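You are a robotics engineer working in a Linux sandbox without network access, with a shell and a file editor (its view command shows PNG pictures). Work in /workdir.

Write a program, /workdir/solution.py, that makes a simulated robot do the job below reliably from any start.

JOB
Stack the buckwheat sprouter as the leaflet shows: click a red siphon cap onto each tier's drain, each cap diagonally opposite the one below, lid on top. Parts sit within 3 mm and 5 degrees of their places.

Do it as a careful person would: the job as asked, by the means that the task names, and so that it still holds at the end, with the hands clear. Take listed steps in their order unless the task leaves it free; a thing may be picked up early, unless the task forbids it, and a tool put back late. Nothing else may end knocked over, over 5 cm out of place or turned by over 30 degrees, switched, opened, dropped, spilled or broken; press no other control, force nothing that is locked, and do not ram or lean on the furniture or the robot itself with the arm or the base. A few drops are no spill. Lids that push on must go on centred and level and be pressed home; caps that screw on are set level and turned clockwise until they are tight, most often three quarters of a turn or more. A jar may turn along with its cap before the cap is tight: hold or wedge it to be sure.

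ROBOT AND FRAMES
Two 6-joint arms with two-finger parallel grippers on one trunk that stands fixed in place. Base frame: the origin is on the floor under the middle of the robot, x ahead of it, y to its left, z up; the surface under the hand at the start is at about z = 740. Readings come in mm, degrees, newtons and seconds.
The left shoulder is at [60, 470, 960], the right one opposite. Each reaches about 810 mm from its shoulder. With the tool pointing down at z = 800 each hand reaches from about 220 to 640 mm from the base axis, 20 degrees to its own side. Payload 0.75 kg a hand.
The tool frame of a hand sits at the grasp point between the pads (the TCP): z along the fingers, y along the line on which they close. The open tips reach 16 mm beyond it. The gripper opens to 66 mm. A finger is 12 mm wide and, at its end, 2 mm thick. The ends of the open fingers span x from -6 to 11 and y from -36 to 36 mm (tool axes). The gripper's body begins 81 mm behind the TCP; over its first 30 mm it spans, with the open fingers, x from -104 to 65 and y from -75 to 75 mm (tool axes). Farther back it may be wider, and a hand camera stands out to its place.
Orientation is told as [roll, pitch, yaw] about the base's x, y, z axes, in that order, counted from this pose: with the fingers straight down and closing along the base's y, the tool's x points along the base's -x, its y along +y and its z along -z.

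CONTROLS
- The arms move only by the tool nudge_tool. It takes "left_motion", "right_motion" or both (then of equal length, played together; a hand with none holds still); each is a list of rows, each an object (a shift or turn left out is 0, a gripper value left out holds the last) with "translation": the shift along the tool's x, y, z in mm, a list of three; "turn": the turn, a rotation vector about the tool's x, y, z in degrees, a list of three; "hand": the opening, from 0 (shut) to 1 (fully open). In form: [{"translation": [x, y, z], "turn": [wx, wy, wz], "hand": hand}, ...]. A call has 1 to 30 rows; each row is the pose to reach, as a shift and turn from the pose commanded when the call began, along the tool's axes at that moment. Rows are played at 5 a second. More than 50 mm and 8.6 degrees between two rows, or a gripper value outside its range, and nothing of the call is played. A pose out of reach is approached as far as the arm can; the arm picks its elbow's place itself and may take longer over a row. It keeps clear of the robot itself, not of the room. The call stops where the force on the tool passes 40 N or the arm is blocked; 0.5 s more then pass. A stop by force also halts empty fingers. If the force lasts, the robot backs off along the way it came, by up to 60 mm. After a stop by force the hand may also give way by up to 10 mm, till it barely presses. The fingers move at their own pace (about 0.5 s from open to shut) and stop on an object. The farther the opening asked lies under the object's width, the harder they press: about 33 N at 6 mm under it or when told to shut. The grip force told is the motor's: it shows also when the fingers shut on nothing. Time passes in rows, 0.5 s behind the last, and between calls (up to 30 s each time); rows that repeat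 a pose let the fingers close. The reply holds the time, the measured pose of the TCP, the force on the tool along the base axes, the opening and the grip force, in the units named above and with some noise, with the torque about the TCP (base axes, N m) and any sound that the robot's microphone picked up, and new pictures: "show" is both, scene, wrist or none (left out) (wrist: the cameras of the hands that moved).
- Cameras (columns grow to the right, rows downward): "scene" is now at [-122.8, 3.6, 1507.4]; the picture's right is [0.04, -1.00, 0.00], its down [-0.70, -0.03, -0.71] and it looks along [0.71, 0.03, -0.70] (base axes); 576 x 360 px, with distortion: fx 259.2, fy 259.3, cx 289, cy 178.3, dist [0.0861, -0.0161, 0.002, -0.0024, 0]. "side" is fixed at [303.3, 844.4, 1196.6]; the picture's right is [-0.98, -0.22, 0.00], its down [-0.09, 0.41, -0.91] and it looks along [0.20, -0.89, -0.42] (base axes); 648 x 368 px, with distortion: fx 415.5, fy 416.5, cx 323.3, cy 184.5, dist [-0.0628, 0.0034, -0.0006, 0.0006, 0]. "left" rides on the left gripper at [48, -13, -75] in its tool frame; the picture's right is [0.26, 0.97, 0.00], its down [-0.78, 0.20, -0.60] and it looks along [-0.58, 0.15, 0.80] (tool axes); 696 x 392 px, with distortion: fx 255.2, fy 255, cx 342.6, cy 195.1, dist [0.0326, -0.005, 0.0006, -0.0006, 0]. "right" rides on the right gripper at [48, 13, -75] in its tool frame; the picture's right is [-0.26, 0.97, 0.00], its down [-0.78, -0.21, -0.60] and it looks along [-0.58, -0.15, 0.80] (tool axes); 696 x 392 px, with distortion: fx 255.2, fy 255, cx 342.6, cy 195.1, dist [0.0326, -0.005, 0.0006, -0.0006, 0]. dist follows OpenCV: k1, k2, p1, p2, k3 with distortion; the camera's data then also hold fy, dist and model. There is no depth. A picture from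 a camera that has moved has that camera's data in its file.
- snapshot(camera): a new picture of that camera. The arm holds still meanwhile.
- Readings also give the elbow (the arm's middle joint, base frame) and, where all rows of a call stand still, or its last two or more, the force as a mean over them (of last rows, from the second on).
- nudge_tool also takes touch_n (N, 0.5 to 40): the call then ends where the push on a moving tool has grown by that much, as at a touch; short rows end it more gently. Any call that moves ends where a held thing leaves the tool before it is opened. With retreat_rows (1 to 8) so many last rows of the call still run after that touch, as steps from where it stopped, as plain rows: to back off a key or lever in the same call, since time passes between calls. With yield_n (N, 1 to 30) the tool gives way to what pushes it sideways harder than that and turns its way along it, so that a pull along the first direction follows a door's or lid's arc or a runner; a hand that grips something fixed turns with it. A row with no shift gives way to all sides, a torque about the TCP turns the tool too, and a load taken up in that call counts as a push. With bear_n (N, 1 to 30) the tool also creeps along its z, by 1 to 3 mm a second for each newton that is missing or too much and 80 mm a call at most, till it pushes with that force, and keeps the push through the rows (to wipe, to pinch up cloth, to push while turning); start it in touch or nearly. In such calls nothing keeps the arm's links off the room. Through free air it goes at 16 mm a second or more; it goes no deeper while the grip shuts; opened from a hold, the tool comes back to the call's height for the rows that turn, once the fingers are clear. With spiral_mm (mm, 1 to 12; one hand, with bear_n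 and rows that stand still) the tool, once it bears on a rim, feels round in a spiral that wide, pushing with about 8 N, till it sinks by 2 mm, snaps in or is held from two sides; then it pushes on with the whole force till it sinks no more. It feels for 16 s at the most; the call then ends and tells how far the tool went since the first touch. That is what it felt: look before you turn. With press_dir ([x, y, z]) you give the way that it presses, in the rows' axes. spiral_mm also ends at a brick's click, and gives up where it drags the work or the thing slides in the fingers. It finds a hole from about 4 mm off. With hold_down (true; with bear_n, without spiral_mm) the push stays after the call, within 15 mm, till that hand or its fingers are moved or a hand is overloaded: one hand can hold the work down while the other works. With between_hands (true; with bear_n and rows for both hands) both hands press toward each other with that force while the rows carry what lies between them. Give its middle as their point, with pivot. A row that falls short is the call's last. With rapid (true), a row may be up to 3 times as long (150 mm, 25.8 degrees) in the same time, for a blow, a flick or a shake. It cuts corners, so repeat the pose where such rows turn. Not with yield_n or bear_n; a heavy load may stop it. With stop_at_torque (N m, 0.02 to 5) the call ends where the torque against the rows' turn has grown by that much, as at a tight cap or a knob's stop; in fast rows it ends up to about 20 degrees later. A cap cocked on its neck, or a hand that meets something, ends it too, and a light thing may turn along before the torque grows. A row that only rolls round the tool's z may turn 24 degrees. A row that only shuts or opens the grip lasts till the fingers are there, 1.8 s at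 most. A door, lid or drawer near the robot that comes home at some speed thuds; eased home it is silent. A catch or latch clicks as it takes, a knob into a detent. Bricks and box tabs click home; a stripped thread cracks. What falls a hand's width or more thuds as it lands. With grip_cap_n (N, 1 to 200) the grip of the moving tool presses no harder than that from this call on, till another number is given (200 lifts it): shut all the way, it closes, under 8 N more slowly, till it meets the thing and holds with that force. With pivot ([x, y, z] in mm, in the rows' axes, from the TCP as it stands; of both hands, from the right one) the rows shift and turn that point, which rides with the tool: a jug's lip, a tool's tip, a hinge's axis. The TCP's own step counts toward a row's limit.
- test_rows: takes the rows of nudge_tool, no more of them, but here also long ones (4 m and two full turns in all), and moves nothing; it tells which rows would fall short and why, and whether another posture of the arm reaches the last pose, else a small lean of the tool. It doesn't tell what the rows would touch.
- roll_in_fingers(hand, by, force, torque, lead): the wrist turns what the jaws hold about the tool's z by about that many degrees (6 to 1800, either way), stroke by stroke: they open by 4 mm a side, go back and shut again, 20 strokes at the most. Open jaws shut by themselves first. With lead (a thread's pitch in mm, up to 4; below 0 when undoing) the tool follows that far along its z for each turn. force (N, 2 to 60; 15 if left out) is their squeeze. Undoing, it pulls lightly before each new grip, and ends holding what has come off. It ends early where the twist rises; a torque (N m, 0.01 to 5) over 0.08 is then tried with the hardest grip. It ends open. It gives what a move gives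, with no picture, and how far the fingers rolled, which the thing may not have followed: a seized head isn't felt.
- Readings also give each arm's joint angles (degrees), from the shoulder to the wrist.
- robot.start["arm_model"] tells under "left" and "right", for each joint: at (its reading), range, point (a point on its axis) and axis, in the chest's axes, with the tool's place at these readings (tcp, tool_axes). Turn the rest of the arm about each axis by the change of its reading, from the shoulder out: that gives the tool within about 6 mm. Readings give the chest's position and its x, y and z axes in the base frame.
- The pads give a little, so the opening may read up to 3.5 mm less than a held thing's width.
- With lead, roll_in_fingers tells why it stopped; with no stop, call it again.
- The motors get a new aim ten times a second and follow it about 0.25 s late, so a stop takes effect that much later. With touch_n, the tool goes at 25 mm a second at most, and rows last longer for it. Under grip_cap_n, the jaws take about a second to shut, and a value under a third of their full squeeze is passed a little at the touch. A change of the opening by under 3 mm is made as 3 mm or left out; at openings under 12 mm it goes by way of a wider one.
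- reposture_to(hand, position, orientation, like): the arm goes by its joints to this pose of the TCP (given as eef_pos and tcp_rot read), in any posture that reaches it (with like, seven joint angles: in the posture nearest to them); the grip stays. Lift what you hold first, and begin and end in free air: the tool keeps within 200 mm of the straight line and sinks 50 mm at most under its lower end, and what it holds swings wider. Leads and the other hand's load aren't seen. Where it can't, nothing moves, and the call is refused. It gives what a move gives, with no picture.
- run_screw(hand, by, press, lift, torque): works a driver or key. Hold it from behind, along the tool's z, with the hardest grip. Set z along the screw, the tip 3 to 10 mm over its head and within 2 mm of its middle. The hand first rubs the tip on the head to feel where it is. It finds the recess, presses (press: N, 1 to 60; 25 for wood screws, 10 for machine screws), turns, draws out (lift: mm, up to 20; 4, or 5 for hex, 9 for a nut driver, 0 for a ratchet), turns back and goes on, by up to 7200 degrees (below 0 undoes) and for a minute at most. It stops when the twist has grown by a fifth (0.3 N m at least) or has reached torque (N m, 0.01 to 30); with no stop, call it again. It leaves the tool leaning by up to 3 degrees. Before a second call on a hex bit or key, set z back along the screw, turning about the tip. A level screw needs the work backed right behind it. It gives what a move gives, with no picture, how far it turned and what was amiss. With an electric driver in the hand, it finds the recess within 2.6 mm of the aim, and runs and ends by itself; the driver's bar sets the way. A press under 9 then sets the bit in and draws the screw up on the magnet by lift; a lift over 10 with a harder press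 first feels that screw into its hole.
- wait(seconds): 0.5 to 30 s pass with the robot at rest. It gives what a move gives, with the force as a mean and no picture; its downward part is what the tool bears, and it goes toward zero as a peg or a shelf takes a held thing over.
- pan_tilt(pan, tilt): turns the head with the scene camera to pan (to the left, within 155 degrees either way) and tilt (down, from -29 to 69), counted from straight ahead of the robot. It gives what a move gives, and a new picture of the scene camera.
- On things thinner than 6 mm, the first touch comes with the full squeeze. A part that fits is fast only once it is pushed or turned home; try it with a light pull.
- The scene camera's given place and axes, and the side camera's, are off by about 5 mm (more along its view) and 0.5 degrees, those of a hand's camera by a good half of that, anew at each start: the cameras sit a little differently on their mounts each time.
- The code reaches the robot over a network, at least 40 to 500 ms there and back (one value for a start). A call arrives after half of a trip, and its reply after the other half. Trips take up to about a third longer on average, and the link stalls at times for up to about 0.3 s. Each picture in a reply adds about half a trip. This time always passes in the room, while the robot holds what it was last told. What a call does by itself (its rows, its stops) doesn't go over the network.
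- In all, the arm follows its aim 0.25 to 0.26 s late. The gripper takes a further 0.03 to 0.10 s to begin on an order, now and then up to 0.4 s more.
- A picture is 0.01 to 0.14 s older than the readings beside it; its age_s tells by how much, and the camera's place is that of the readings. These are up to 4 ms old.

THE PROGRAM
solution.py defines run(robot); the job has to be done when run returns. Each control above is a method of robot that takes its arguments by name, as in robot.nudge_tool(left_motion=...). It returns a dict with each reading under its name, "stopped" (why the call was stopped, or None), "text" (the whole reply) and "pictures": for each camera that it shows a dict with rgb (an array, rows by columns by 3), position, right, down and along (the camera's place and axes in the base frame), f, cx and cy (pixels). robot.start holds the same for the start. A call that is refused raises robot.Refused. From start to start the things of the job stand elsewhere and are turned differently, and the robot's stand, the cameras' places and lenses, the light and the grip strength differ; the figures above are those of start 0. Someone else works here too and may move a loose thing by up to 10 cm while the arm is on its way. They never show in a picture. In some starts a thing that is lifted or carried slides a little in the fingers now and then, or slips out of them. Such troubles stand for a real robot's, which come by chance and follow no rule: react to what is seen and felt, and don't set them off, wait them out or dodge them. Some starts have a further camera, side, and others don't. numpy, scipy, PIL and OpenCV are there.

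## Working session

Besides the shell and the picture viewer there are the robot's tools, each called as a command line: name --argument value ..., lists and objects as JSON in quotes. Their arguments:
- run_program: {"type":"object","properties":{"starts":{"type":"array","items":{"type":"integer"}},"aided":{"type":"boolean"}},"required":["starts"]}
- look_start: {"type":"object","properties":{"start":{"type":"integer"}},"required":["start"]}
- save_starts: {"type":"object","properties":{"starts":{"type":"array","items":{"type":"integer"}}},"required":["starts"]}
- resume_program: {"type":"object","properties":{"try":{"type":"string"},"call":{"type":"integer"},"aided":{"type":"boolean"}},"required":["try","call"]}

Start 0 reads:
t: 0.0
left_eef_pos: [346.4, 233.8, 1055.2]
left_tcp_rot: [0.4, 0.6, 0.0]
left_ft_force: [0.9, -0.2, 0.4]
left_torque: [-0.02, -0.04, 0.04]
left_opening: 66.0
left_gripper_force: 0.1
left_joint angles: [39.5, 2.7, 0.0, 87.6, 0.1, 90.4, 39.4]
left_elbow: [117.1, 422.9, 1257.0]
right_eef_pos: [340.3, -95.3, 992.8]
right_tcp_rot: [-0.5, 0.3, 0.0]
right_ft_force: [0.2, 0.7, -0.7]
right_torque: [0.0, -0.03, -0.03]
right_opening: 66.0
right_gripper_force: 0.1
right_joint angles: [53.2, 22.7, 0.0, 71.4, 0.0, 86.5, 53.2]
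right_elbow: [161.9, -333.1, 1214.0]
chest position: [-0.0, 0.1, 960.0]
chest axes: [[1.0, 0.0004, 0.0], [-0.0004, 1.0, 0.0], [0.0, 0.0, 1.0]]
head pan, tilt: [2.5, 44.4]
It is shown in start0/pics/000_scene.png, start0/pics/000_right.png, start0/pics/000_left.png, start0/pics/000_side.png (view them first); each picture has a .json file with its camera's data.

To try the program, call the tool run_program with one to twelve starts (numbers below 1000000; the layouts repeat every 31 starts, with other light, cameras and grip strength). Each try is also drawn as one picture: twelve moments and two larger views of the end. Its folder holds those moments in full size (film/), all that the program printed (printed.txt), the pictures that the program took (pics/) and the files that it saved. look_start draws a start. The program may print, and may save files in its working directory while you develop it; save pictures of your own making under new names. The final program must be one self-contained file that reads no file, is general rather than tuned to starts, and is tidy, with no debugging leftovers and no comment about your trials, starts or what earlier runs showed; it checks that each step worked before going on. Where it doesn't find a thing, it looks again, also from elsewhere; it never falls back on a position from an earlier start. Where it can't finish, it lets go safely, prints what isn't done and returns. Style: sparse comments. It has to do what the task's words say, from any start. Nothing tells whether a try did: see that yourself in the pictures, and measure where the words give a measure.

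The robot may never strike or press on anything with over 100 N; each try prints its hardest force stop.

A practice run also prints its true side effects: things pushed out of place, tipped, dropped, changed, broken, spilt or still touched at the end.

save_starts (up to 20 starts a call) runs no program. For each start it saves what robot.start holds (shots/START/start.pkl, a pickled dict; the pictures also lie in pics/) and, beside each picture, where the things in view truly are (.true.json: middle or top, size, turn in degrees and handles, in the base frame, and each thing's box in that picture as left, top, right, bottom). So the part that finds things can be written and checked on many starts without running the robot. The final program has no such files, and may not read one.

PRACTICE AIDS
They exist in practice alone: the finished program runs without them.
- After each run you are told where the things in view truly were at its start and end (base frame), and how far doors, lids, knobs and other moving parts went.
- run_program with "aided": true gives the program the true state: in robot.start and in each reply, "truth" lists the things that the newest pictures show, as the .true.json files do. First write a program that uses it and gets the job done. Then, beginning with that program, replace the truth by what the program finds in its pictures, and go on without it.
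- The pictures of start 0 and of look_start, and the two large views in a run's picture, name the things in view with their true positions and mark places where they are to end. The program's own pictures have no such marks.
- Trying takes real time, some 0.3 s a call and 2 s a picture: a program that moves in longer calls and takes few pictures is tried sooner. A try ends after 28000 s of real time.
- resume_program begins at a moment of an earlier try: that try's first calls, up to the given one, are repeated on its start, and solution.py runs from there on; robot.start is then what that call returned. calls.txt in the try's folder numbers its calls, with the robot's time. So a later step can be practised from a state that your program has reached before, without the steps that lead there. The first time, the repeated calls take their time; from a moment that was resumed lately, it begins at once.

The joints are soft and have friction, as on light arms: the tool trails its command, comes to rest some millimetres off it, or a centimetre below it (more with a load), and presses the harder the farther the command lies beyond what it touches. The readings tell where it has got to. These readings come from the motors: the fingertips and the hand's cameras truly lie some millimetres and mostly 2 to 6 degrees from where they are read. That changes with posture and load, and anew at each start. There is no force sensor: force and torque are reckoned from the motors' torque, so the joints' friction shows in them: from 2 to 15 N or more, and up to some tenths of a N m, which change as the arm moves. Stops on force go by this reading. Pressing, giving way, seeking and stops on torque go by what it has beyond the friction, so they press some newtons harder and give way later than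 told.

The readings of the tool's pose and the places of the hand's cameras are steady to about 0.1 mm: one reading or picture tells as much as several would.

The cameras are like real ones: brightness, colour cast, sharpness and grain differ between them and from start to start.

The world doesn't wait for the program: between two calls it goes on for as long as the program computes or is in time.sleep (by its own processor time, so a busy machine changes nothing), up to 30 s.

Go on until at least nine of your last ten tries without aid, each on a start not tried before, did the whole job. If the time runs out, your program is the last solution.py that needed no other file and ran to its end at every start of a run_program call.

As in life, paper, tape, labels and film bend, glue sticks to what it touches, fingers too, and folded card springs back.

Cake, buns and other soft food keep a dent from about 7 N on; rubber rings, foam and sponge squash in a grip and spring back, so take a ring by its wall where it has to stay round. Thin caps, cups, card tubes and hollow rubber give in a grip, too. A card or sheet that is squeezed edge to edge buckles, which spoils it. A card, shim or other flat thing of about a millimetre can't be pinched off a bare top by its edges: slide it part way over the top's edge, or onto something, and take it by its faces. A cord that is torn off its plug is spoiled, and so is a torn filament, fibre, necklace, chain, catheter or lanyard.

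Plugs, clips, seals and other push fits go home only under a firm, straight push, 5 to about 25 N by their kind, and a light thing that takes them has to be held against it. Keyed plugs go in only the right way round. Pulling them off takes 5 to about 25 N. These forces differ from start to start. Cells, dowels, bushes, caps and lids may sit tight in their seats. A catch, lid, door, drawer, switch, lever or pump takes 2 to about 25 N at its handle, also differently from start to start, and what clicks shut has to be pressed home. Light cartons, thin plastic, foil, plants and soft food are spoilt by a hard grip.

```bash
cd /workdir; ls -laR . | head -50; nproc; free -g; python3 -V; python3 -c "import cv2, scipy, numpy; print(cv2.__version__, scipy.__version__, numpy.__version__)"; for f in start0/pics/*.json; do echo $f; cat $f; echo; done
```

```text
.:
total 16
drwxr-xr-x  4 agent agent 4096 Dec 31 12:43 .
drwxr-xr-x 22 root  root  4096 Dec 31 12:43 ..
drwxr-xr-x  2 agent agent 4096 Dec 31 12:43 pics
drwxr-xr-x  3 agent agent 4096 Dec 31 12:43 start0

./pics:
total 8
drwxr-xr-x 2 agent agent 4096 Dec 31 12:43 .
drwxr-xr-x 4 agent agent 4096 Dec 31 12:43 ..

./start0:
total 12
drwxr-xr-x 3 agent agent 4096 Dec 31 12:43 .
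drwxr-xr-x 4 agent agent 4096 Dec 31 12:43 ..
drwxr-xr-x 2 agent agent 4096 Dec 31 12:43 pics

./start0/pics:
total 1488
drwxr-xr-x 2 agent agent   4096 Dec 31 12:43 .
drwxr-xr-x 3 agent agent   4096 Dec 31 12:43 ..
-rw-r--r-- 1 agent agent    273 Jan  1  1970 000_left.json
-rw-r--r-- 1 agent agent 427358 Jan  1  1970 000_left.png
-rw-r--r-- 1 agent agent    276 Jan  1  1970 000_right.json
-rw-r--r-- 1 agent agent 408738 Jan  1  1970 000_right.png
-rw-r--r-- 1 agent agent    272 Jan  1  1970 000_scene.json
-rw-r--r-- 1 agent agent 271820 Jan  1  1970 000_scene.png
-rw-r--r-- 1 agent agent    276 Jan  1  1970 000_side.json
-rw-r--r-- 1 agent agent 384295 Jan  1  1970 000_side.png
2
               total        used        free      shared  buff/cache   available
Mem:               3           0           3           0           0           3
Swap:              0           0           0
Python 3.13.15
4.12.0 1.16.1 2.3.5
start0/pics/000_left.json
{"position": [300.5, 221.5, 1130.6], "right": [-0.2563, 0.9665, 0.0092], "down": [0.7821, 0.2018, 0.5896], "along": [0.568, 0.1583, -0.8076], "f": 255.2, "cx": 342.6, "cy": 195.1, "fy": 255.0, "dist": [0.0326, -0.005, 0.0006, -0.0006, 0], "model": "radial", "age_s": 0.087}
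start0/pics/000_right.json
{"position": [292.4, -81.9, 1067.1], "right": [0.2552, 0.9668, -0.0101], "down": [0.7792, -0.1994, 0.5943], "along": [0.5725, -0.1595, -0.8042], "f": 255.2, "cx": 342.6, "cy": 195.1, "fy": 255.0, "dist": [0.0326, -0.005, 0.0006, -0.0006, 0], "model": "radial", "age_s": 0.112}
start0/pics/000_scene.json
{"position": [-122.8, 3.6, 1507.4], "right": [0.0438, -0.999, 0.0], "down": [-0.6991, -0.0307, -0.7144], "along": [0.7137, 0.0313, -0.6997], "f": 259.2, "cx": 289.0, "cy": 178.3, "fy": 259.3, "dist": [0.0861, -0.0161, 0.002, -0.0024, 0], "model": "radial", "age_s": 0.103}
start0/pics/000_side.json
{"position": [303.3, 844.4, 1196.6], "right": [-0.9755, -0.2202, 0.0], "down": [-0.0917, 0.4061, -0.9092], "along": [0.2002, -0.8869, -0.4163], "f": 415.5, "cx": 323.3, "cy": 184.5, "fy": 416.5, "dist": [-0.0628, 0.0034, -0.0006, 0.0006, 0], "model": "radial", "age_s": 0.095}
```

View /workdir/start0/pics/000_scene.png

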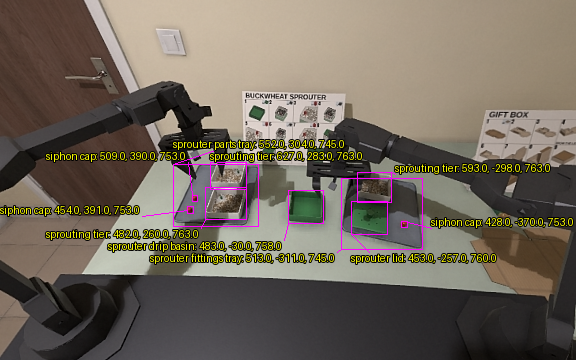

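View /workdir/start0/pics/000_right.png

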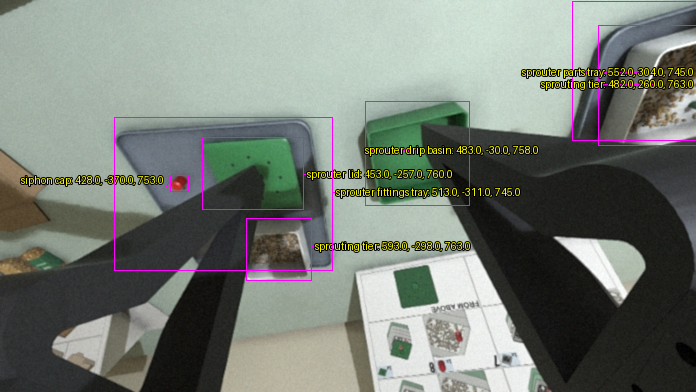

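View /workdir/start0/pics/000_left.png

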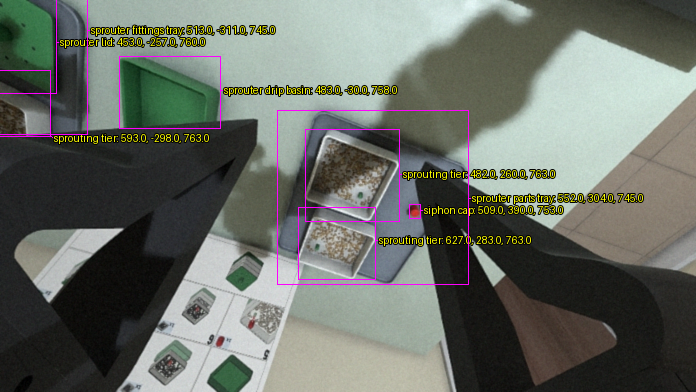

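View /workdir/start0/pics/000_side.png

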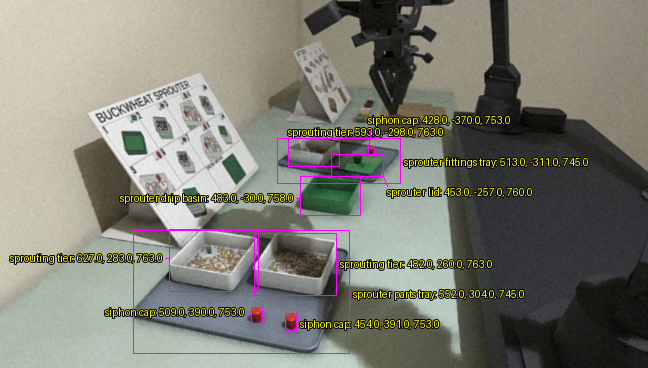

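save_starts --starts '[0,1,2,3,4,5,6,7,8,9,10,11,12,13,14,15,16,17,18,19]'

```text
shots/0: start.pkl, pics/000_scene.true.json, pics/000_right.true.json, pics/000_left.true.json, pics/000_side.true.json
shots/1: start.pkl, pics/000_scene.true.json, pics/000_right.true.json, pics/000_left.true.json, pics/000_side.true.json
shots/2: start.pkl, pics/000_scene.true.json, pics/000_right.true.json, pics/000_left.true.json, pics/000_side.true.json
shots/3: start.pkl, pics/000_scene.true.json, pics/000_right.true.json, pics/000_left.true.json, pics/000_side.true.json
shots/4: start.pkl, pics/000_scene.true.json, pics/000_right.true.json, pics/000_left.true.json, pics/000_side.true.json
shots/5: start.pkl, pics/000_scene.true.json, pics/000_right.true.json, pics/000_left.true.json, pics/000_side.true.json
shots/6: start.pkl, pics/000_scene.true.json, pics/000_right.true.json, pics/000_left.true.json, pics/000_side.true.json
shots/7: start.pkl, pics/000_scene.true.json, pics/000_right.true.json, pics/000_left.true.json, pics/000_side.true.json
shots/8: start.pkl, pics/000_scene.true.json, pics/000_right.true.json, pics/000_left.true.json, pics/000_side.true.json
shots/9: start.pkl, pics/000_scene.true.json, pics/000_right.true.json, pics/000_left.true.json, pics/000_side.true.json
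shots/10: start.pkl, pics/000_scene.true.json, pics/000_right.true.json, pics/000_left.true.json, pics/000_side.true.json
shots/11: start.pkl, pics/000_scene.true.json, pics/000_right.true.json, pics/000_left.true.json, pics/000_side.true.json
shots/12: start.pkl, pics/000_scene.true.json, pics/000_right.true.json, pics/000_left.true.json, pics/000_side.true.json
shots/13: start.pkl, pics/000_scene.true.json, pics/000_right.true.json, pics/000_left.true.json, pics/000_side.true.json
shots/14: start.pkl, pics/000_scene.true.json, pics/000_right.true.json, pics/000_left.true.json, pics/000_side.true.json
shots/15: start.pkl, pics/000_scene.true.json, pics/000_right.true.json, pics/000_left.true.json, pics/000_side.true.json
shots/16: start.pkl, pics/000_scene.true.json, pics/000_right.true.json, pics/000_left.true.json, pics/000_side.true.json
shots/17: start.pkl, pics/000_scene.true.json, pics/000_right.true.json, pics/000_left.true.json, pics/000_side.true.json
shots/18: start.pkl, pics/000_scene.true.json, pics/000_right.true.json, pics/000_left.true.json, pics/000_side.true.json
shots/19: start.pkl, pics/000_scene.true.json, pics/000_right.true.json, pics/000_left.true.json, pics/000_side.true.json
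```

look_start --start 1

```text
t: 0.0
left_eef_pos: [375.3, 184.4, 1002.6]
left_tcp_rot: [0.4, 0.5, 0.1]
left_ft_force: [-0.3, -0.1, 0.5]
left_torque: [-0.03, 0.0, 0.0]
left_opening: 65.9
left_gripper_force: 0.0
left_joint angles: [42.1, 13.9, 0.0, 82.7, 0.1, 84.1, 42.1]
left_elbow: [155.7, 383.1, 1237.2]
right_eef_pos: [338.0, -106.8, 1034.5]
right_tcp_rot: [-0.5, 0.4, 0.1]
right_ft_force: [-0.1, -0.4, 0.3]
right_torque: [-0.01, -0.01, 0.02]
right_opening: 65.9
right_gripper_force: 0.0
right_joint angles: [52.6, 20.3, 0.0, 67.1, 0.0, 93.3, 52.4]
right_elbow: [157.0, -343.0, 1221.0]
chest position: [0.2, 0.1, 960.1]
chest axes: [[1.0, 0.0004, 0.0], [-0.0004, 1.0, 0.0], [0.0, 0.0, 1.0]]
head pan, tilt: [-7.1, 41.2]
pictures: runs/002_start1/pics/000_scene.png, runs/002_start1/pics/000_right.png, runs/002_start1/pics/000_left.png, runs/002_start1/pics/000_side.png
```

```bash
cd /workdir; ls . shots/0 shots/0/pics runs; cat shots/0/pics/000_scene.true.json; echo; python3 -c "
import pickle
d=pickle.load(open('shots/0/start.pkl','rb'))
for k,v in d.items():
    if k=='pictures':
        for c,p in v.items(): print(c,{a:(b if a!='rgb' else b.shape) for a,b in p.items()})
    else: print(k,repr(v))
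"
```

```text
.:
pics
runs
shots
start0

runs:
002_start1

shots/0:
pics
start.pkl

shots/0/pics:
000_left.json
000_left.png
000_left.true.json
000_right.json
000_right.png
000_right.true.json
000_scene.json
000_scene.png
000_scene.true.json
000_side.json
000_side.png
000_side.true.json
{"time_s": 0.0, "things": [{"name": "sprouting tier", "centre": [482.0, 260.0, 763.0], "size": [118.0, 118.0, 38.0], "yaw": -1.0, "tilt": 0, "foot_top_z": [744.0, 782.0], "box": [205, 187, 246, 219]}, {"name": "sprouting tier", "centre": [627.0, 283.0, 763.0], "size": [118.0, 118.0, 38.0], "yaw": -91.0, "tilt": 0, "foot_top_z": [744.0, 782.0], "box": [210, 162, 246, 189]}, {"name": "sprouting tier", "centre": [593.0, -298.0, 763.0], "size": [118.0, 118.0, 38.0], "yaw": 168.0, "tilt": 0, "foot_top_z": [744.0, 782.0], "box": [357, 172, 391, 202]}, {"name": "sprouter lid", "centre": [453.0, -257.0, 760.0], "size": [118.0, 118.0, 33.0], "yaw": -102.0, "tilt": 0, "foot_top_z": [744.0, 777.0], "box": [351, 201, 387, 234]}, {"name": "sprouter drip basin", "centre": [483.0, -30.0, 758.0], "size": [118.0, 118.0, 36.0], "yaw": -3.0, "tilt": 0, "foot_top_z": [740.0, 776.0], "box": [288, 190, 323, 223]}, {"name": "siphon cap", "centre": [454.0, 391.0, 753.0], "size": [16.0, 15.0, 19.0], "yaw": -91.0, "tilt": 0, "foot_top_z": [744.0, 763.0], "box": [187, 206, 193, 213]}, {"name": "siphon cap", "centre": [509.0, 390.0, 753.0], "size": [16.0, 15.0, 19.0], "yaw": -91.0, "tilt": 0, "foot_top_z": [744.0, 763.0], "box": [192, 195, 197, 201]}, {"name": "siphon cap", "centre": [428.0, -370.0, 753.0], "size": [16.0, 15.0, 19.0], "yaw": -102.0, "tilt": 0, "foot_top_z": [744.0, 763.0], "box": [401, 221, 407, 227]}, {"name": "sprouter fittings tray", "centre": [513.0, -311.0, 745.0], "size": [260.0, 300.0, 11.0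], "yaw": -102.0, "tilt": 0, "foot_top_z": [740.0, 751.0], "box": [341, 178, 422, 249]}, {"name": "sprouter parts tray", "centre": [552.0, 304.0, 745.0], "size": [260.0, 300.0, 11.0], "yaw": -91.0, "tilt": 0, "foot_top_z": [740.0, 751.0], "box": [173, 164, 258, 226]}]}
stopped None
text 't: 0.0\nleft_eef_pos: [346.4, 233.8, 1055.2]\nleft_tcp_rot: [0.4, 0.6, 0.0]\nleft_ft_force: [0.9, -0.2, 0.4]\nleft_torque: [-0.02, -0.04, 0.04]\nleft_opening: 66.0\nleft_gripper_force: 0.1\nleft_joint angles: [39.5, 2.7, 0.0, 87.6, 0.1, 90.4, 39.4]\nleft_elbow: [117.1, 422.9, 1257.0]\nright_eef_pos: [340.3, -95.3, 992.8]\nright_tcp_rot: [-0.5, 0.3, 0.0]\nright_ft_force: [0.2, 0.7, -0.7]\nright_torque: [0.0, -0.03, -0.03]\nright_opening: 66.0\nright_gripper_force: 0.1\nright_joint angles: [53.2, 22.7, 0.0, 71.4, 0.0, 86.5, 53.2]\nright_elbow: [161.9, -333.1, 1214.0]\nchest position: [-0.0, 0.1, 960.0]\nchest axes: [[1.0, 0.0004, 0.0], [-0.0004, 1.0, 0.0], [0.0, 0.0, 1.0]]\nhead pan, tilt: [2.5, 44.4]'
t 0.0
left_eef_pos [346.4, 233.8, 1055.2]
left_tcp_rot [0.4, 0.6, 0.0]
left_ft_force [0.9, -0.2, 0.4]
left_torque [-0.02, -0.04, 0.04]
left_opening 66.0
left_gripper_force 0.1
left_joint angles [39.5, 2.7, 0.0, 87.6, 0.1, 90.4, 39.4]
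left_elbow [117.1, 422.9, 1257.0]
right_eef_pos [340.3, -95.3, 992.8]
right_tcp_rot [-0.5, 0.3, 0.0]
right_ft_force [0.2, 0.7, -0.7]
right_torque [0.0, -0.03, -0.03]
right_opening 66.0
right_gripper_force 0.1
right_joint angles [53.2, 22.7, 0.0, 71.4, 0.0, 86.5, 53.2]
right_elbow [161.9, -333.1, 1214.0]
chest position [-0.0, 0.1, 960.0]
chest axes [[1.0, 0.0004, 0.0], [-0.0004, 1.0, 0.0], [0.0, 0.0, 1.0]]
head pan, tilt [2.5, 44.4]
scene {'position': array([-122.8,    3.6, 1507.4]), 'right': array([ 0.0438, -0.999 ,  0.    ]), 'down': array([-0.6991, -0.0307, -0.7144]), 'along': array([ 0.7137,  0.0313, -0.6997]), 'f': 259.2, 'cx': 289.0, 'cy': 178.3, 'fy': 259.3, 'dist': array([ 0.0861, -0.0161,  0.002 , -0.0024,  0.    ]), 'model': 'radial', 'age_s': 0.103, 'rgb': (360, 576, 3)}
right {'position': array([ 292.4,  -81.9, 1067.1]), 'right': array([ 0.2552,  0.9668, -0.0101]), 'down': array([ 0.7792, -0.1994,  0.5943]), 'along': array([ 0.5725, -0.1595, -0.8042]), 'f': 255.2, 'cx': 342.6, 'cy': 195.1, 'fy': 255.0, 'dist': array([ 0.0326, -0.005 ,  0.0006, -0.0006,  0.    ]), 'model': 'radial', 'age_s': 0.112, 'rgb': (392, 696, 3)}
left {'position': array([ 300.5,  221.5, 1130.6]), 'right': array([-0.2563,  0.9665,  0.0092]), 'down': array([0.7821, 0.2018, 0.5896]), 'along': array([ 0.568 ,  0.1583, -0.8076]), 'f': 255.2, 'cx': 342.6, 'cy': 195.1, 'fy': 255.0, 'dist': array([ 0.0326, -0.005 ,  0.0006, -0.0006,  0.    ]), 'model': 'radial', 'age_s': 0.087, 'rgb': (392, 696, 3)}
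side {'position': array([ 303.3,  844.4, 1196.6]), 'right': array([-0.9755, -0.2202,  0.    ]), 'down': array([-0.0917,  0.4061, -0.9092]), 'along': array([ 0.2002, -0.8869, -0.4163]), 'f': 415.5, 'cx': 323.3, 'cy': 184.5, 'fy': 416.5, 'dist': array([-0.0628,  0.0034, -0.0006,  0.0006,  0.    ]), 'model': 'radial', 'age_s': 0.095, 'rgb': (368, 648, 3)}
arm_model {'left': {'at': [39.46, 2.75, 0.0, 87.61, 0.09, 90.37, 39.35], 'range': [[-175.0, 175.0], [-104.0, 70.0], [0.0, 0.0], [2.0, 178.0], [-175.0, 175.0], [-105.0, 126.0], [-175.0, 175.0]], 'point': [[60.0, 470.0, -48.0], [60.0, 470.0, 0.0], [60.0, 470.0, 0.0], [117.0, 423.1, 296.8], [271.4, 296.0, 295.5], [348.6, 232.4, 294.9], [347.5, 233.1, 190.2]], 'axis': [[0.0, 0.0, -1.0], [0.6355, 0.7721, 0.0], [0.0, 0.0, 0.0], [0.6355, 0.7721, 0.0], [-0.7721, 0.6355, 0.0063], [0.6355, 0.7721, -0.0015], [0.0108, -0.007, 0.9999]], 'slides': [False, False, False, False, False, False, False], 'tcp': [346.6, 233.8, 95.2], 'tool_axes': [[-0.9999, 0.001, 0.0101], [0.0011, 1.0, 0.007], [-0.01, 0.007, -0.9999]]}, 'right': {'at': [53.2, 22.67, 0.0, 71.38, -0.03, 86.53, 53.19], 'range': [[-175.0, 175.0], [-104.0, 70.0], [0.0, 0.0], [2.0, 178.0], [-175.0, 175.0], [-105.0, 126.0], [-175.0, 175.0]], 'point': [[60.0, -470.0, -48.1], [60.0, -470.0, 0.0], [60.0, -470.0, 0.0], [162.2, -333.4, 253.9], [281.7, -173.7, 239.8], [341.4, -93.8, 232.7], [340.8, -94.7, 128.0]], 'axis': [[0.0, 0.0, 1.0], [-0.8007, 0.599, 0.0], [0.0, 0.0, 0.0], [-0.8007, 0.599, 0.0], [0.5975, 0.7987, -0.0706], [-0.8008, 0.599, -0.0005], [-0.0056, -0.0084, -0.9999]], 'slides': [False, False, False, False, False, False, False], 'tcp': [340.4, -95.5, 33.0], 'tool_axes': [[-1.0, 0.0005, 0.0048], [0.0005, 1.0, -0.0084], [-0.0048, -0.0084, -1.0]]}}
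```

save_starts --starts '[20,21,22,23,24,25,26,27,28,29,30]'

```text
shots/20: start.pkl, pics/000_scene.true.json, pics/000_right.true.json, pics/000_left.true.json, pics/000_side.true.json
shots/21: start.pkl, pics/000_scene.true.json, pics/000_right.true.json, pics/000_left.true.json, pics/000_side.true.json
shots/22: start.pkl, pics/000_scene.true.json, pics/000_right.true.json, pics/000_left.true.json, pics/000_side.true.json
shots/23: start.pkl, pics/000_scene.true.json, pics/000_right.true.json, pics/000_left.true.json, pics/000_side.true.json
shots/24: start.pkl, pics/000_scene.true.json, pics/000_right.true.json, pics/000_left.true.json, pics/000_side.true.json
shots/25: start.pkl, pics/000_scene.true.json, pics/000_right.true.json, pics/000_left.true.json, pics/000_side.true.json
shots/26: start.pkl, pics/000_scene.true.json, pics/000_right.true.json, pics/000_left.true.json, pics/000_side.true.json
shots/27: start.pkl, pics/000_scene.true.json, pics/000_right.true.json, pics/000_left.true.json, pics/000_side.true.json
shots/28: start.pkl, pics/000_scene.true.json, pics/000_right.true.json, pics/000_left.true.json, pics/000_side.true.json
shots/29: start.pkl, pics/000_scene.true.json, pics/000_right.true.json, pics/000_left.true.json, pics/000_side.true.json
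shots/30: start.pkl, pics/000_scene.true.json, pics/000_right.true.json, pics/000_left.true.json, pics/000_side.true.json
```

View /workdir/runs/002_start1/pics/000_scene.png

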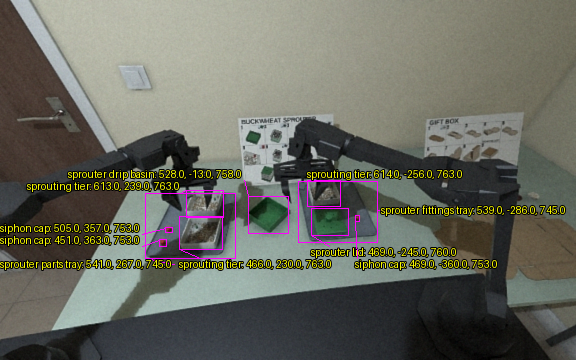

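```bash
cd /workdir; cat > tab.py <<'E'
import json,glob
for s in range(31):
    th={}
    for f in glob.glob(f'shots/{s}/pics/*.true.json'):
        for t in json.load(open(f))['things']:
            th[(t['name'],tuple(t['centre']))]=t
    out=[]
    for k in sorted(th):
        t=th[k]
        n={'sprouting tier':'T','sprouter lid':'L','sprouter drip basin':'B','siphon cap':'c','sprouter fittings tray':'ft','sprouter parts tray':'pt'}.get(t['name'],t['name'])
        out.append(f"{n}({t['centre'][0]:.0f},{t['centre'][1]:.0f}"+(f",{t['yaw']:.0f})" if n!='c' else ')'))
    print(s,' '.join(out), {tuple(t['size']) for t in th.values()}-{(118,118,38),(118,118,33),(118,118,36),(16,15,19),(260,300,11)}, {t['foot_top_z'][0] for t in th.values()})
E
python3 tab.py
```

```text
0 c(428,-370) c(454,391) c(509,390) B(483,-30,-3) ft(513,-311,-102) L(453,-257,-102) pt(552,304,-91) T(482,260,-1) T(593,-298,168) T(627,283,-91) set() {744.0, 740.0}
1 c(451,363) c(469,-360) c(505,357) B(528,-13,-135) ft(539,-286,-90) L(469,-245,-90) pt(541,267,-96) T(466,230,-6) T(613,239,-96) T(614,-256,180) set() {744.0, 740.0}
2 c(451,-399) c(457,348) c(512,348) B(510,-77,-28) ft(529,-332,-96) L(464,-285,-96) pt(556,262,-91) T(485,218,-1) T(607,-311,174) T(631,241,-91) set() {744.0, 740.0}
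3 c(445,-490) c(454,321) c(509,315) B(486,-64,49) ft(513,-413,-88) L(441,-375,-88) pt(545,226,-96) T(470,188,-6) T(587,-380,-178) T(617,198,-96) set() {744.0, 740.0}
4 c(455,320) c(481,-431) c(510,320) B(514,-48,5) L(450,-320,-75) pt(555,235,-90) T(485,190,0) T(593,-291,-165) T(630,215,-90) set() {744.0, 740.0}
5 c(451,-464) c(452,313) c(507,315) B(594,-41,-133) ft(520,-388,-89) L(449,-349,-89) pt(554,231,-88) T(486,184,2) T(594,-356,-179) T(630,213,-88) set() {744.0, 740.0}
6 c(449,-459) c(450,320) c(505,322) B(536,-102,-148) ft(524,-388,-93) L(456,-344,-93) pt(553,238,-88) T(484,191,2) T(600,-363,177) T(628,221,-88) set() {744.0, 740.0}
7 c(436,-484) c(455,339) c(510,337) B(521,-75,84) ft(512,-415,-95) L(446,-369,-95) pt(552,251,-92) T(480,208,-2) T(589,-391,175) T(626,228,-92) set() {744.0, 740.0}
8 c(441,-417) c(454,368) c(509,364) B(587,-27,-27) ft(505,-337,-86) L(432,-303,-86) pt(548,276,-94) T(475,236,-4) T(578,-301,-176) T(621,251,-94) set() {744.0, 740.0}
9 c(440,-439) c(453,332) c(508,331) B(556,-10,87) L(446,-325,-93) pt(552,246,-90) T(482,201,0) T(590,-342,177) T(627,225,-90) set() {744.0, 740.0}
10 c(452,335) c(458,-444) c(507,330) B(493,-71,-29) ft(523,-365,-87) L(451,-330,-87) pt(546,242,-94) T(472,203,-4) T(596,-331,-177) T(619,217,-94) set() {744.0, 740.0}
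11 c(455,420) c(462,-362) c(510,420) B(534,49,125) ft(512,-273,-76) L(435,-251,-76) pt(555,335,-90) T(485,290,0) T(578,-226,-166) T(630,315,-90) set() {744.0, 740.0}
12 c(453,365) c(470,-443) c(508,357) B(538,-77,72) ft(533,-362,-85) L(460,-328,-85) pt(541,267,-98) T(466,232,-8) T(605,-326,-175) T(613,237,-98) set() {744.0, 740.0}
13 c(455,420) c(466,-369) c(510,420) B(531,-3,-132) L(468,-254,-91) pt(555,335,-90) T(485,290,0) T(613,-266,179) T(630,315,-90) set() {744.0, 740.0}
14 c(455,370) c(471,-402) c(510,370) B(483,41,51) ft(542,-328,-91) L(473,-287,-91) pt(555,285,-90) T(485,240,0) T(618,-300,179) T(630,265,-90) set() {744.0, 740.0}
15 c(454,304) c(467,-487) c(509,297) B(546,-47,110) ft(519,-399,-77) L(442,-375,-77) pt(542,206,-98) T(467,171,-8) T(586,-353,-167) T(614,176,-98) set() {744.0, 740.0}
16 c(431,-405) c(451,357) c(506,358) B(502,-68,69) ft(515,-345,-101) L(454,-292,-101) pt(554,275,-88) T(485,228,2) T(594,-331,169) T(629,257,-88) set() {744.0, 740.0}
17 c(454,335) c(456,-403) c(509,335) B(579,-49,44) ft(526,-328,-90) L(456,-288,-90) pt(554,249,-90) T(484,205,0) T(601,-298,180) T(629,229,-90) set() {744.0, 740.0}
18 c(444,-293) c(455,420) c(510,420) B(594,83,-10) ft(524,-229,-98) L(460,-179,-98) pt(555,335,-90) T(485,290,0) T(602,-210,172) T(630,315,-90) set() {744.0, 740.0}
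19 c(432,-328) c(455,470) c(510,470) B(591,63,136) ft(518,-272,-104) L(460,-216,-104) pt(555,385,-90) T(485,340,0) T(598,-260,166) T(630,365,-90) set() {744.0, 740.0}
20 c(451,338) c(468,-443) c(506,337) B(512,-15,61) ft(532,-363,-86) L(460,-328,-86) pt(549,251,-91) T(479,208,-1) T(605,-328,-176) T(624,230,-91) set() {744.0, 740.0}
21 c(444,-337) c(457,433) c(507,410) B(542,14,178) ft(508,-257,-86) L(435,-223,-86) pt(513,314,-115) T(430,302,-25) T(573,265,-115) T(580,-221,-176) set() {744.0, 740.0}
22 c(424,-390) c(451,309) c(506,310) B(591,-84,168) ft(508,-332,-102) L(448,-278,-102) pt(552,226,-89) T(483,180,1) T(588,-319,168) T(628,207,-89) set() {744.0, 740.0}
23 c(455,429) c(483,-335) c(509,424) B(593,52,152) ft(551,-259,-89) L(481,-220,-89) pt(546,335,-96) T(472,297,-6) T(618,307,-96) T(626,-227,-179) set() {744.0, 740.0}
24 c(453,416) c(483,-403) c(508,415) B(546,-21,-111) ft(547,-323,-86) L(475,-288,-86) pt(551,329,-92) T(480,286,-2) T(620,-288,-176) T(625,306,-92) set() {744.0, 740.0}
25 c(442,-486) c(453,324) c(508,320) B(582,-146,-49) L(458,-372,-98) pt(546,232,-95) T(473,192,-5) T(600,-402,172) T(619,206,-95) set() {744.0, 740.0}
26 c(422,-422) c(455,320) c(510,320) B(564,-53,169) ft(510,-370,-107) L(454,-312,-107) T(485,190,0) T(591,-363,163) T(630,215,-90) set() {744.0, 740.0}
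27 c(452,329) c(472,-453) c(507,324) B(586,-52,-133) ft(537,-374,-87) L(465,-338,-87) pt(545,236,-95) T(471,197,-5) T(610,-339,-177) T(618,210,-95) set() {744.0, 740.0}
28 c(455,320) c(460,-451) c(510,320) B(547,-31,2) ft(517,-367,-81) L(442,-338,-81) T(485,190,0) T(587,-325,-171) T(630,215,-90) set() {744.0, 740.0}
29 c(454,408) c(466,-328) c(509,409) B(565,2,11) ft(543,-260,-95) L(477,-214,-95) pt(555,325,-89) T(486,279,1) T(621,-238,175) T(631,306,-89) set() {744.0, 740.0}
30 c(448,-492) c(453,347) c(508,348) B(563,-125,-5) ft(507,-409,-82) L(432,-378,-82) T(485,218,0) T(577,-369,-172) T(629,244,-90) set() {744.0, 740.0}
```

```bash
cd /workdir; python3 -c "
from PIL import Image
im=Image.open('shots/0/pics/000_side.png').crop((70,60,420,368)).resize((1400,1232),Image.LANCZOS); im.save('/tmp/a.png')
"
```

```text
(no output)
```

View /tmp/a.png

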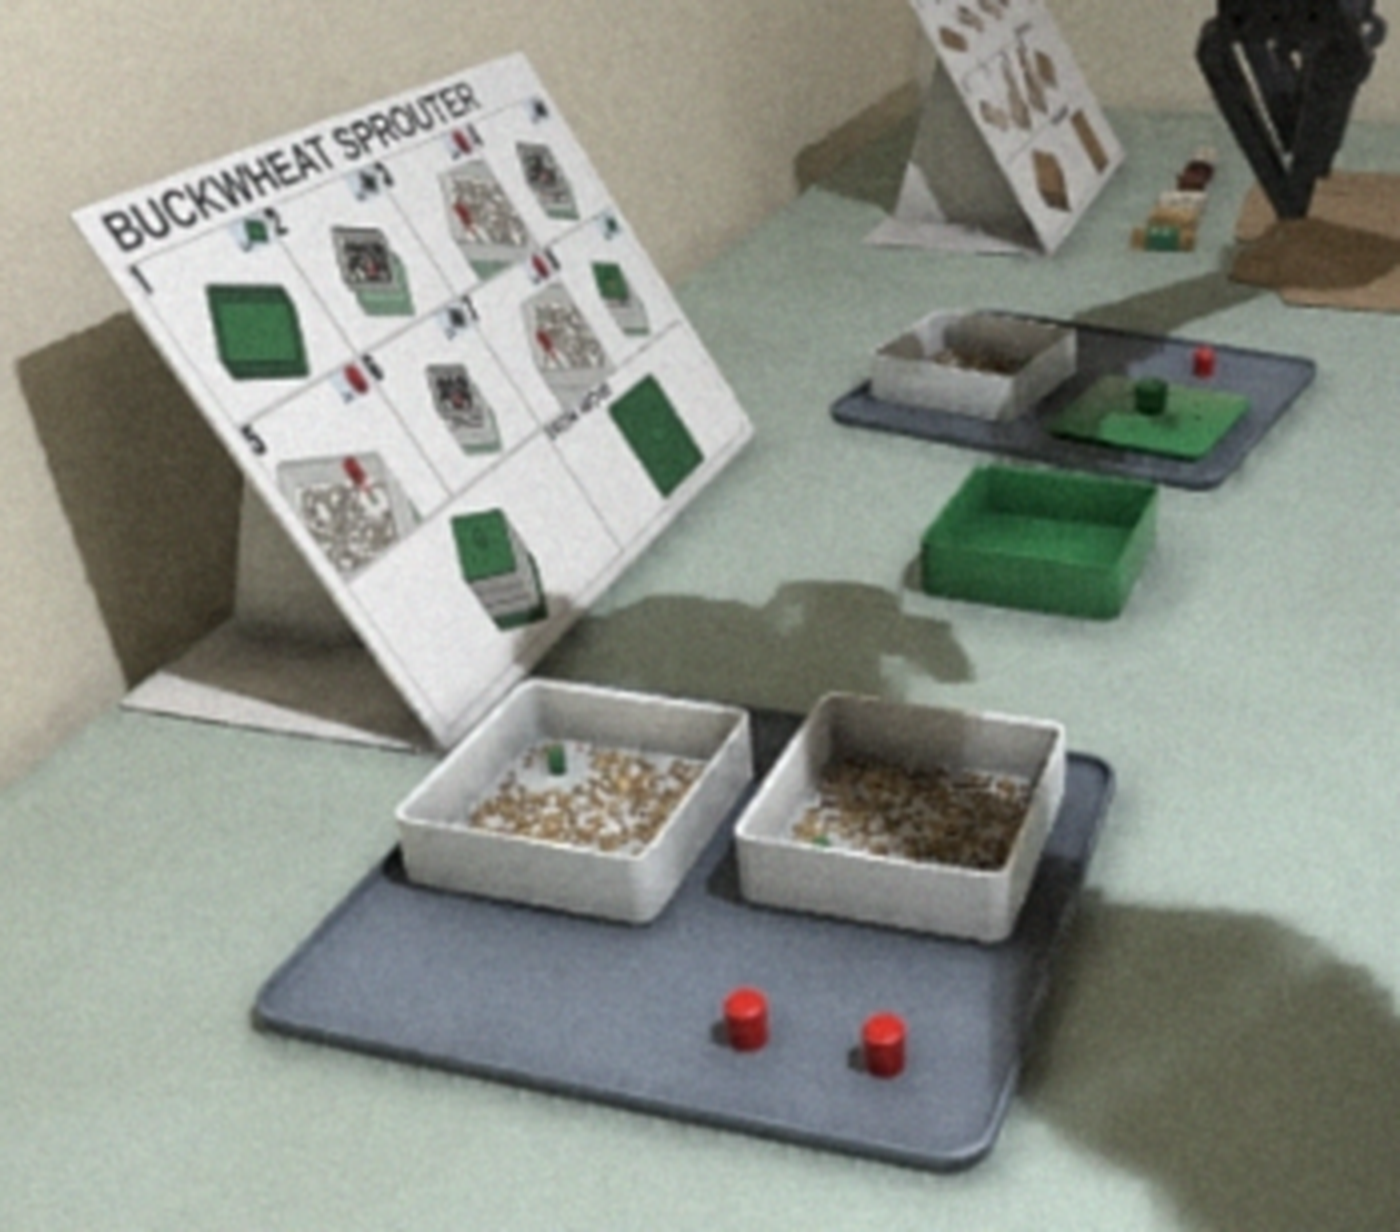

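```bash
mkdir -p /workdir/dev; cd /workdir; cat > dev/base0.py <<'E'
import numpy as np, cv2, pickle
from scipy.spatial.transform import Rotation as Rot
R0=np.diag([-1.,1.,-1.])
def rpy(r,p,y): return Rot.from_euler('xyz',[r,p,y],degrees=True).as_matrix()@R0
class Bot:
    def __init__(s,robot):
        s.r=robot; s.last=robot.start; s.log=[]
    def note(s,rep,tag):
        s.last={**s.last,**rep}; s.log.append((tag,rep)); return rep
    def pose(s,h): return np.array(s.last[h+'_eef_pos'],float), rpy(*s.last[h+'_tcp_rot'])
    def move(s,h,p,R=None,hand=None,step=30,astep=7,hold=0,tag='move',**kw):
        p0,Rc=s.pose(h); R=Rc if R is None else R
        d=Rc.T@(np.array(p,float)-p0); w=Rot.from_matrix(Rc.T@R).as_rotvec(degrees=True)
        n=int(max(1,np.ceil(np.linalg.norm(d)/step),np.ceil(np.linalg.norm(w)/astep)))
        rows=[]
        for i in list(range(1,n+1))+[n]*hold:
            row={'translation':(d*i/n).tolist(),'turn':(w*i/n).tolist()}
            if hand is not None: row['hand']=hand
            rows.append(row)
        rep=s.note(s.r.nudge_tool(**{h+'_motion':rows},**kw),tag)
        s.pr(h,tag+str(np.round(p,1)))
        return rep
    def rel(s,h,d,n=1,hold=0,hand=None,tag='rel',**kw):
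        p0,Rc=s.pose(h); dd=Rc.T@np.array(d,float)
        rows=[dict(translation=(dd*i/n).tolist(),**({} if hand is None else {'hand':hand})) for i in list(range(1,n+1))+[n]*hold]
        rep=s.note(s.r.nudge_tool(**{h+'_motion':rows},**kw),tag); s.pr(h,tag+str(d)); return rep
    def pr(s,h,tag):
        L=s.last
        print(tag,'t',L['t'],L[h+'_eef_pos'],L[h+'_tcp_rot'],'F',L[h+'_ft_force'],'o',L[h+'_opening'],L[h+'_gripper_force'],L['stopped'])
    def snap(s,c,tag='snap'):
        return s.note(s.r.snapshot(camera=c),tag)
    def save(s): pickle.dump(s.log,open('log.pkl','wb'))
E
cat dev/base0.py > solution.py; cat >> solution.py <<'E'
def run(robot):
    b=Bot(robot)
    try:
        b.move('right',[380,-330,950],rpy(0,0,0)); b.snap('right')
        print(b.last['text'])
        b.move('left',[600,60,920],rpy(0,-30,-10)); b.snap('left')
        b.move('left',[680,60,900],rpy(0,-30,-10)); b.snap('left')
        b.move('left',[680,-30,900],rpy(0,-30,-10)); b.snap('left')
        b.move('left',[500,0,860],rpy(0,0,0)); b.snap('left')
        b.move('left',[480,260,900],rpy(0,0,0)); b.snap('left')
        r=b.move('left',[480,260,830],rpy(0,0,0)); b.snap('left')
        print(r['text']); print(r.keys())
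        b.move('left',[424,260,830],rpy(0,0,0),hand=0,hold=3); b.snap('left')
        b.move('left',[540,260,830],rpy(0,0,0),hand=.3,hold=3); b.snap('left')
        for d in [[1,0,0]]*6+[[-1,0,0]]*8+[[0,1,0]]*6+[[0,-1,0]]*8+[[0,0,1]]*8+[[0,0,-1]]*8:
            b.rel('left',d)
        b.move('left',[454,391,810],rpy(0,0,0),hand=.6,hold=3); b.snap('left')
        b.move('left',[380,400,1000],rpy(0,0,0)); b.snap('scene')
    finally:
        b.save()
E
```

```text
(no output)
```

run_program --starts '[0]' --aided true

```text
start 0: the program ran to its end; ended at 66 s after 66 calls; force stops 0; side effects: none; picture: runs/004_start0/film.png
truly, at the start (base frame, mm): sprouting tier middle [482.0, 260.0, 763.0], turned -1.0 degrees; sprouting tier middle [627.0, 283.0, 763.0], turned -91.0 degrees; sprouting tier middle [593.0, -298.0, 763.0], turned 168.0 degrees; sprouter lid middle [453.0, -257.0, 760.0], turned -102.0 degrees; sprouter drip basin middle [483.0, -30.0, 758.0], turned -3.0 degrees; siphon cap middle [454.0, 391.0, 753.0], turned -91.0 degrees; siphon cap middle [509.0, 390.0, 753.0], turned -91.0 degrees; siphon cap middle [428.0, -370.0, 753.0], turned -102.0 degrees; sprouter fittings tray middle [513.0, -311.0, 745.0], turned -102.0 degrees; sprouter parts tray middle [552.0, 304.0, 745.0], turned -91.0 degrees
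truly, at the end (base frame, mm): sprouting tier middle [482.0, 260.0, 763.0], turned -1.0 degrees; sprouting tier middle [627.0, 283.0, 763.0], turned -91.0 degrees; sprouting tier middle [593.0, -298.0, 763.0], turned 168.0 degrees; sprouter lid middle [453.0, -257.0, 760.0], turned -102.0 degrees; sprouter drip basin middle [483.0, -30.0, 758.0], turned -3.0 degrees; siphon cap middle [454.0, 391.0, 753.0], turned -91.0 degrees; siphon cap middle [509.0, 390.0, 753.0], turned -91.0 degrees; siphon cap middle [428.0, -370.0, 753.0], turned -102.0 degrees; sprouter fittings tray middle [513.0, -311.0, 745.0], turned -102.0 degrees; sprouter parts tray middle [552.0, 304.0, 745.0], turned -91.0 degrees; brown gift box lid flap middle [315.0, -589.0, 741.0], turned to 0.0 degrees (shut 90.0, open 0.0); brown gift box right lid wing middle [416.0, -682.0, 741.0], turned to 0.0 degrees (shut 90.0, open 0.0); brown gift box lid middle [315.0, -685.0, 741.0], turned to 0.0 degrees (shut 90.0, open 0.0); brown gift box left lid wing middle [215.0, -682.0, 741.0], turned to 0.0 degrees (shut 90.0, open 0.0)
truly, parts that move: brown gift box lid flap turns from 90 (shut) to 0 (open) degrees: 0 at the start, 0 to 0 on the way, 0 at the end; brown gift box right lid wing turns from 90 (shut) to 0 (open) degrees: 0 at the start, 0 to 0 on the way, 0 at the end; brown gift box lid turns from 90 (shut) to 0 (open) degrees: 0 at the start, 0 to 0 on the way, 0 at the end; brown gift box left lid wing turns from 90 (shut) to 0 (open) degrees: 0 at the start, 0 to 0 on the way, 0 at the end
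6.8, 262.4, 830.1] [-0.3, 0.1, -0.1] F [6.6, -2.5, -1.3] o 19.9 0.1 None
rel[0, -1, 0] t 40.0 [536.9, 262.4, 830.2] [-0.3, 0.1, -0.1] F [0.1, -0.1, -1.3] o 19.9 0.0 None
rel[0, -1, 0] t 41.0 [537.0, 262.4, 830.5] [-0.3, 0.0, -0.1] F [-0.5, 1.0, -1.2] o 19.9 0.0 None
rel[0, -1, 0] t 41.9 [536.8, 262.0, 830.7] [-0.3, 0.0, -0.1] F [-5.5, 2.5, -2.0] o 19.9 0.1 None
rel[0, -1, 0] t 42.9 [536.2, 260.4, 831.0] [-0.3, 0.1, -0.1] F [-3.5, 2.5, -2.0] o 19.9 0.2 None
rel[0, -1, 0] t 43.8 [536.2, 259.9, 831.3] [-0.3, 0.1, -0.1] F [-3.6, 1.5, -2.6] o 19.9 0.0 None
rel[0, -1, 0] t 44.8 [536.3, 258.1, 832.4] [-0.3, 0.0, -0.1] F [-7.2, 2.8, -1.0] o 19.9 0.2 None
rel[0, -1, 0] t 45.7 [536.4, 257.6, 832.7] [-0.3, -0.1, -0.1] F [-3.2, 2.9, -0.9] o 19.9 0.1 None
rel[0, 0, 1] t 46.6 [536.4, 257.3, 832.9] [-0.4, -0.1, -0.1] F [-1.8, 0.3, -1.1] o 19.9 0.1 None
rel[0, 0, 1] t 47.6 [536.2, 257.3, 833.1] [-0.3, 0.0, -0.1] F [-2.9, 1.9, -2.2] o 19.9 0.2 None
rel[0, 0, 1] t 48.5 [535.9, 257.4, 833.3] [-0.3, 0.0, -0.1] F [-1.9, 1.5, -2.0] o 19.9 0.1 None
rel[0, 0, 1] t 49.4 [536.1, 257.2, 833.5] [-0.3, 0.0, -0.1] F [-2.0, 1.1, -2.2] o 19.9 0.0 None
rel[0, 0, 1] t 50.4 [536.2, 257.1, 833.7] [-0.3, 0.0, -0.1] F [1.2, -1.0, -2.4] o 19.9 0.1 None
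rel[0, 0, 1] t 51.3 [535.6, 257.3, 834.0] [-0.2, 0.2, -0.1] F [-4.5, 1.6, -2.3] o 19.9 0.1 None
rel[0, 0, 1] t 52.2 [535.3, 257.3, 834.4] [-0.2, 0.3, -0.1] F [-3.0, 2.0, -1.0] o 19.9 0.2 None
rel[0, 0, 1] t 53.2 [535.5, 257.2, 834.8] [-0.2, 0.2, -0.1] F [-2.7, 1.4, -2.0] o 19.9 0.0 None
rel[0, 0, -1] t 54.1 [536.1, 256.9, 835.8] [-0.3, 0.1, -0.1] F [-5.2, 3.0, -2.9] o 19.9 0.1 None
rel[0, 0, -1] t 55.0 [536.4, 256.8, 836.1] [-0.3, 0.1, -0.1] F [-3.6, 1.1, -1.9] o 19.9 0.0 None
rel[0, 0, -1] t 56.0 [536.5, 257.0, 836.6] [-0.3, 0.1, -0.1] F [-0.9, 0.5, -1.1] o 19.9 0.0 None
rel[0, 0, -1] t 56.9 [536.7, 257.0, 836.8] [-0.3, 0.0, -0.1] F [-0.9, 0.5, -0.3] o 19.9 0.1 None
rel[0, 0, -1] t 57.9 [537.0, 256.9, 836.9] [-0.3, 0.0, -0.1] F [-2.2, 0.0, -0.5] o 19.9 0.1 None
rel[0, 0, -1] t 58.8 [538.0, 256.2, 836.8] [-0.5, -0.3, -0.1] F [2.1, 0.0, 0.5] o 19.9 0.0 None
rel[0, 0, -1] t 59.7 [538.1, 255.9, 836.7] [-0.5, -0.4, -0.1] F [-0.4, 0.3, 0.3] o 19.9 0.1 None
rel[0, 0, -1] t 60.7 [538.5, 255.7, 836.7] [-0.5, -0.5, -0.1] F [1.5, -0.4, 0.7] o 19.9 0.0 None
move[454 391 810] t 63.2 [452.2, 388.5, 805.6] [-0.3, 0.6, 0.2] F [7.2, -1.8, -3.2] o 40.0 0.2 None
move[ 380  400 1000] t 65.7 [375.3, 402.4, 995.9] [0.0, 0.1, -0.1] F [-0.3, 0.8, -3.5] o 40.0 0.1 None
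```

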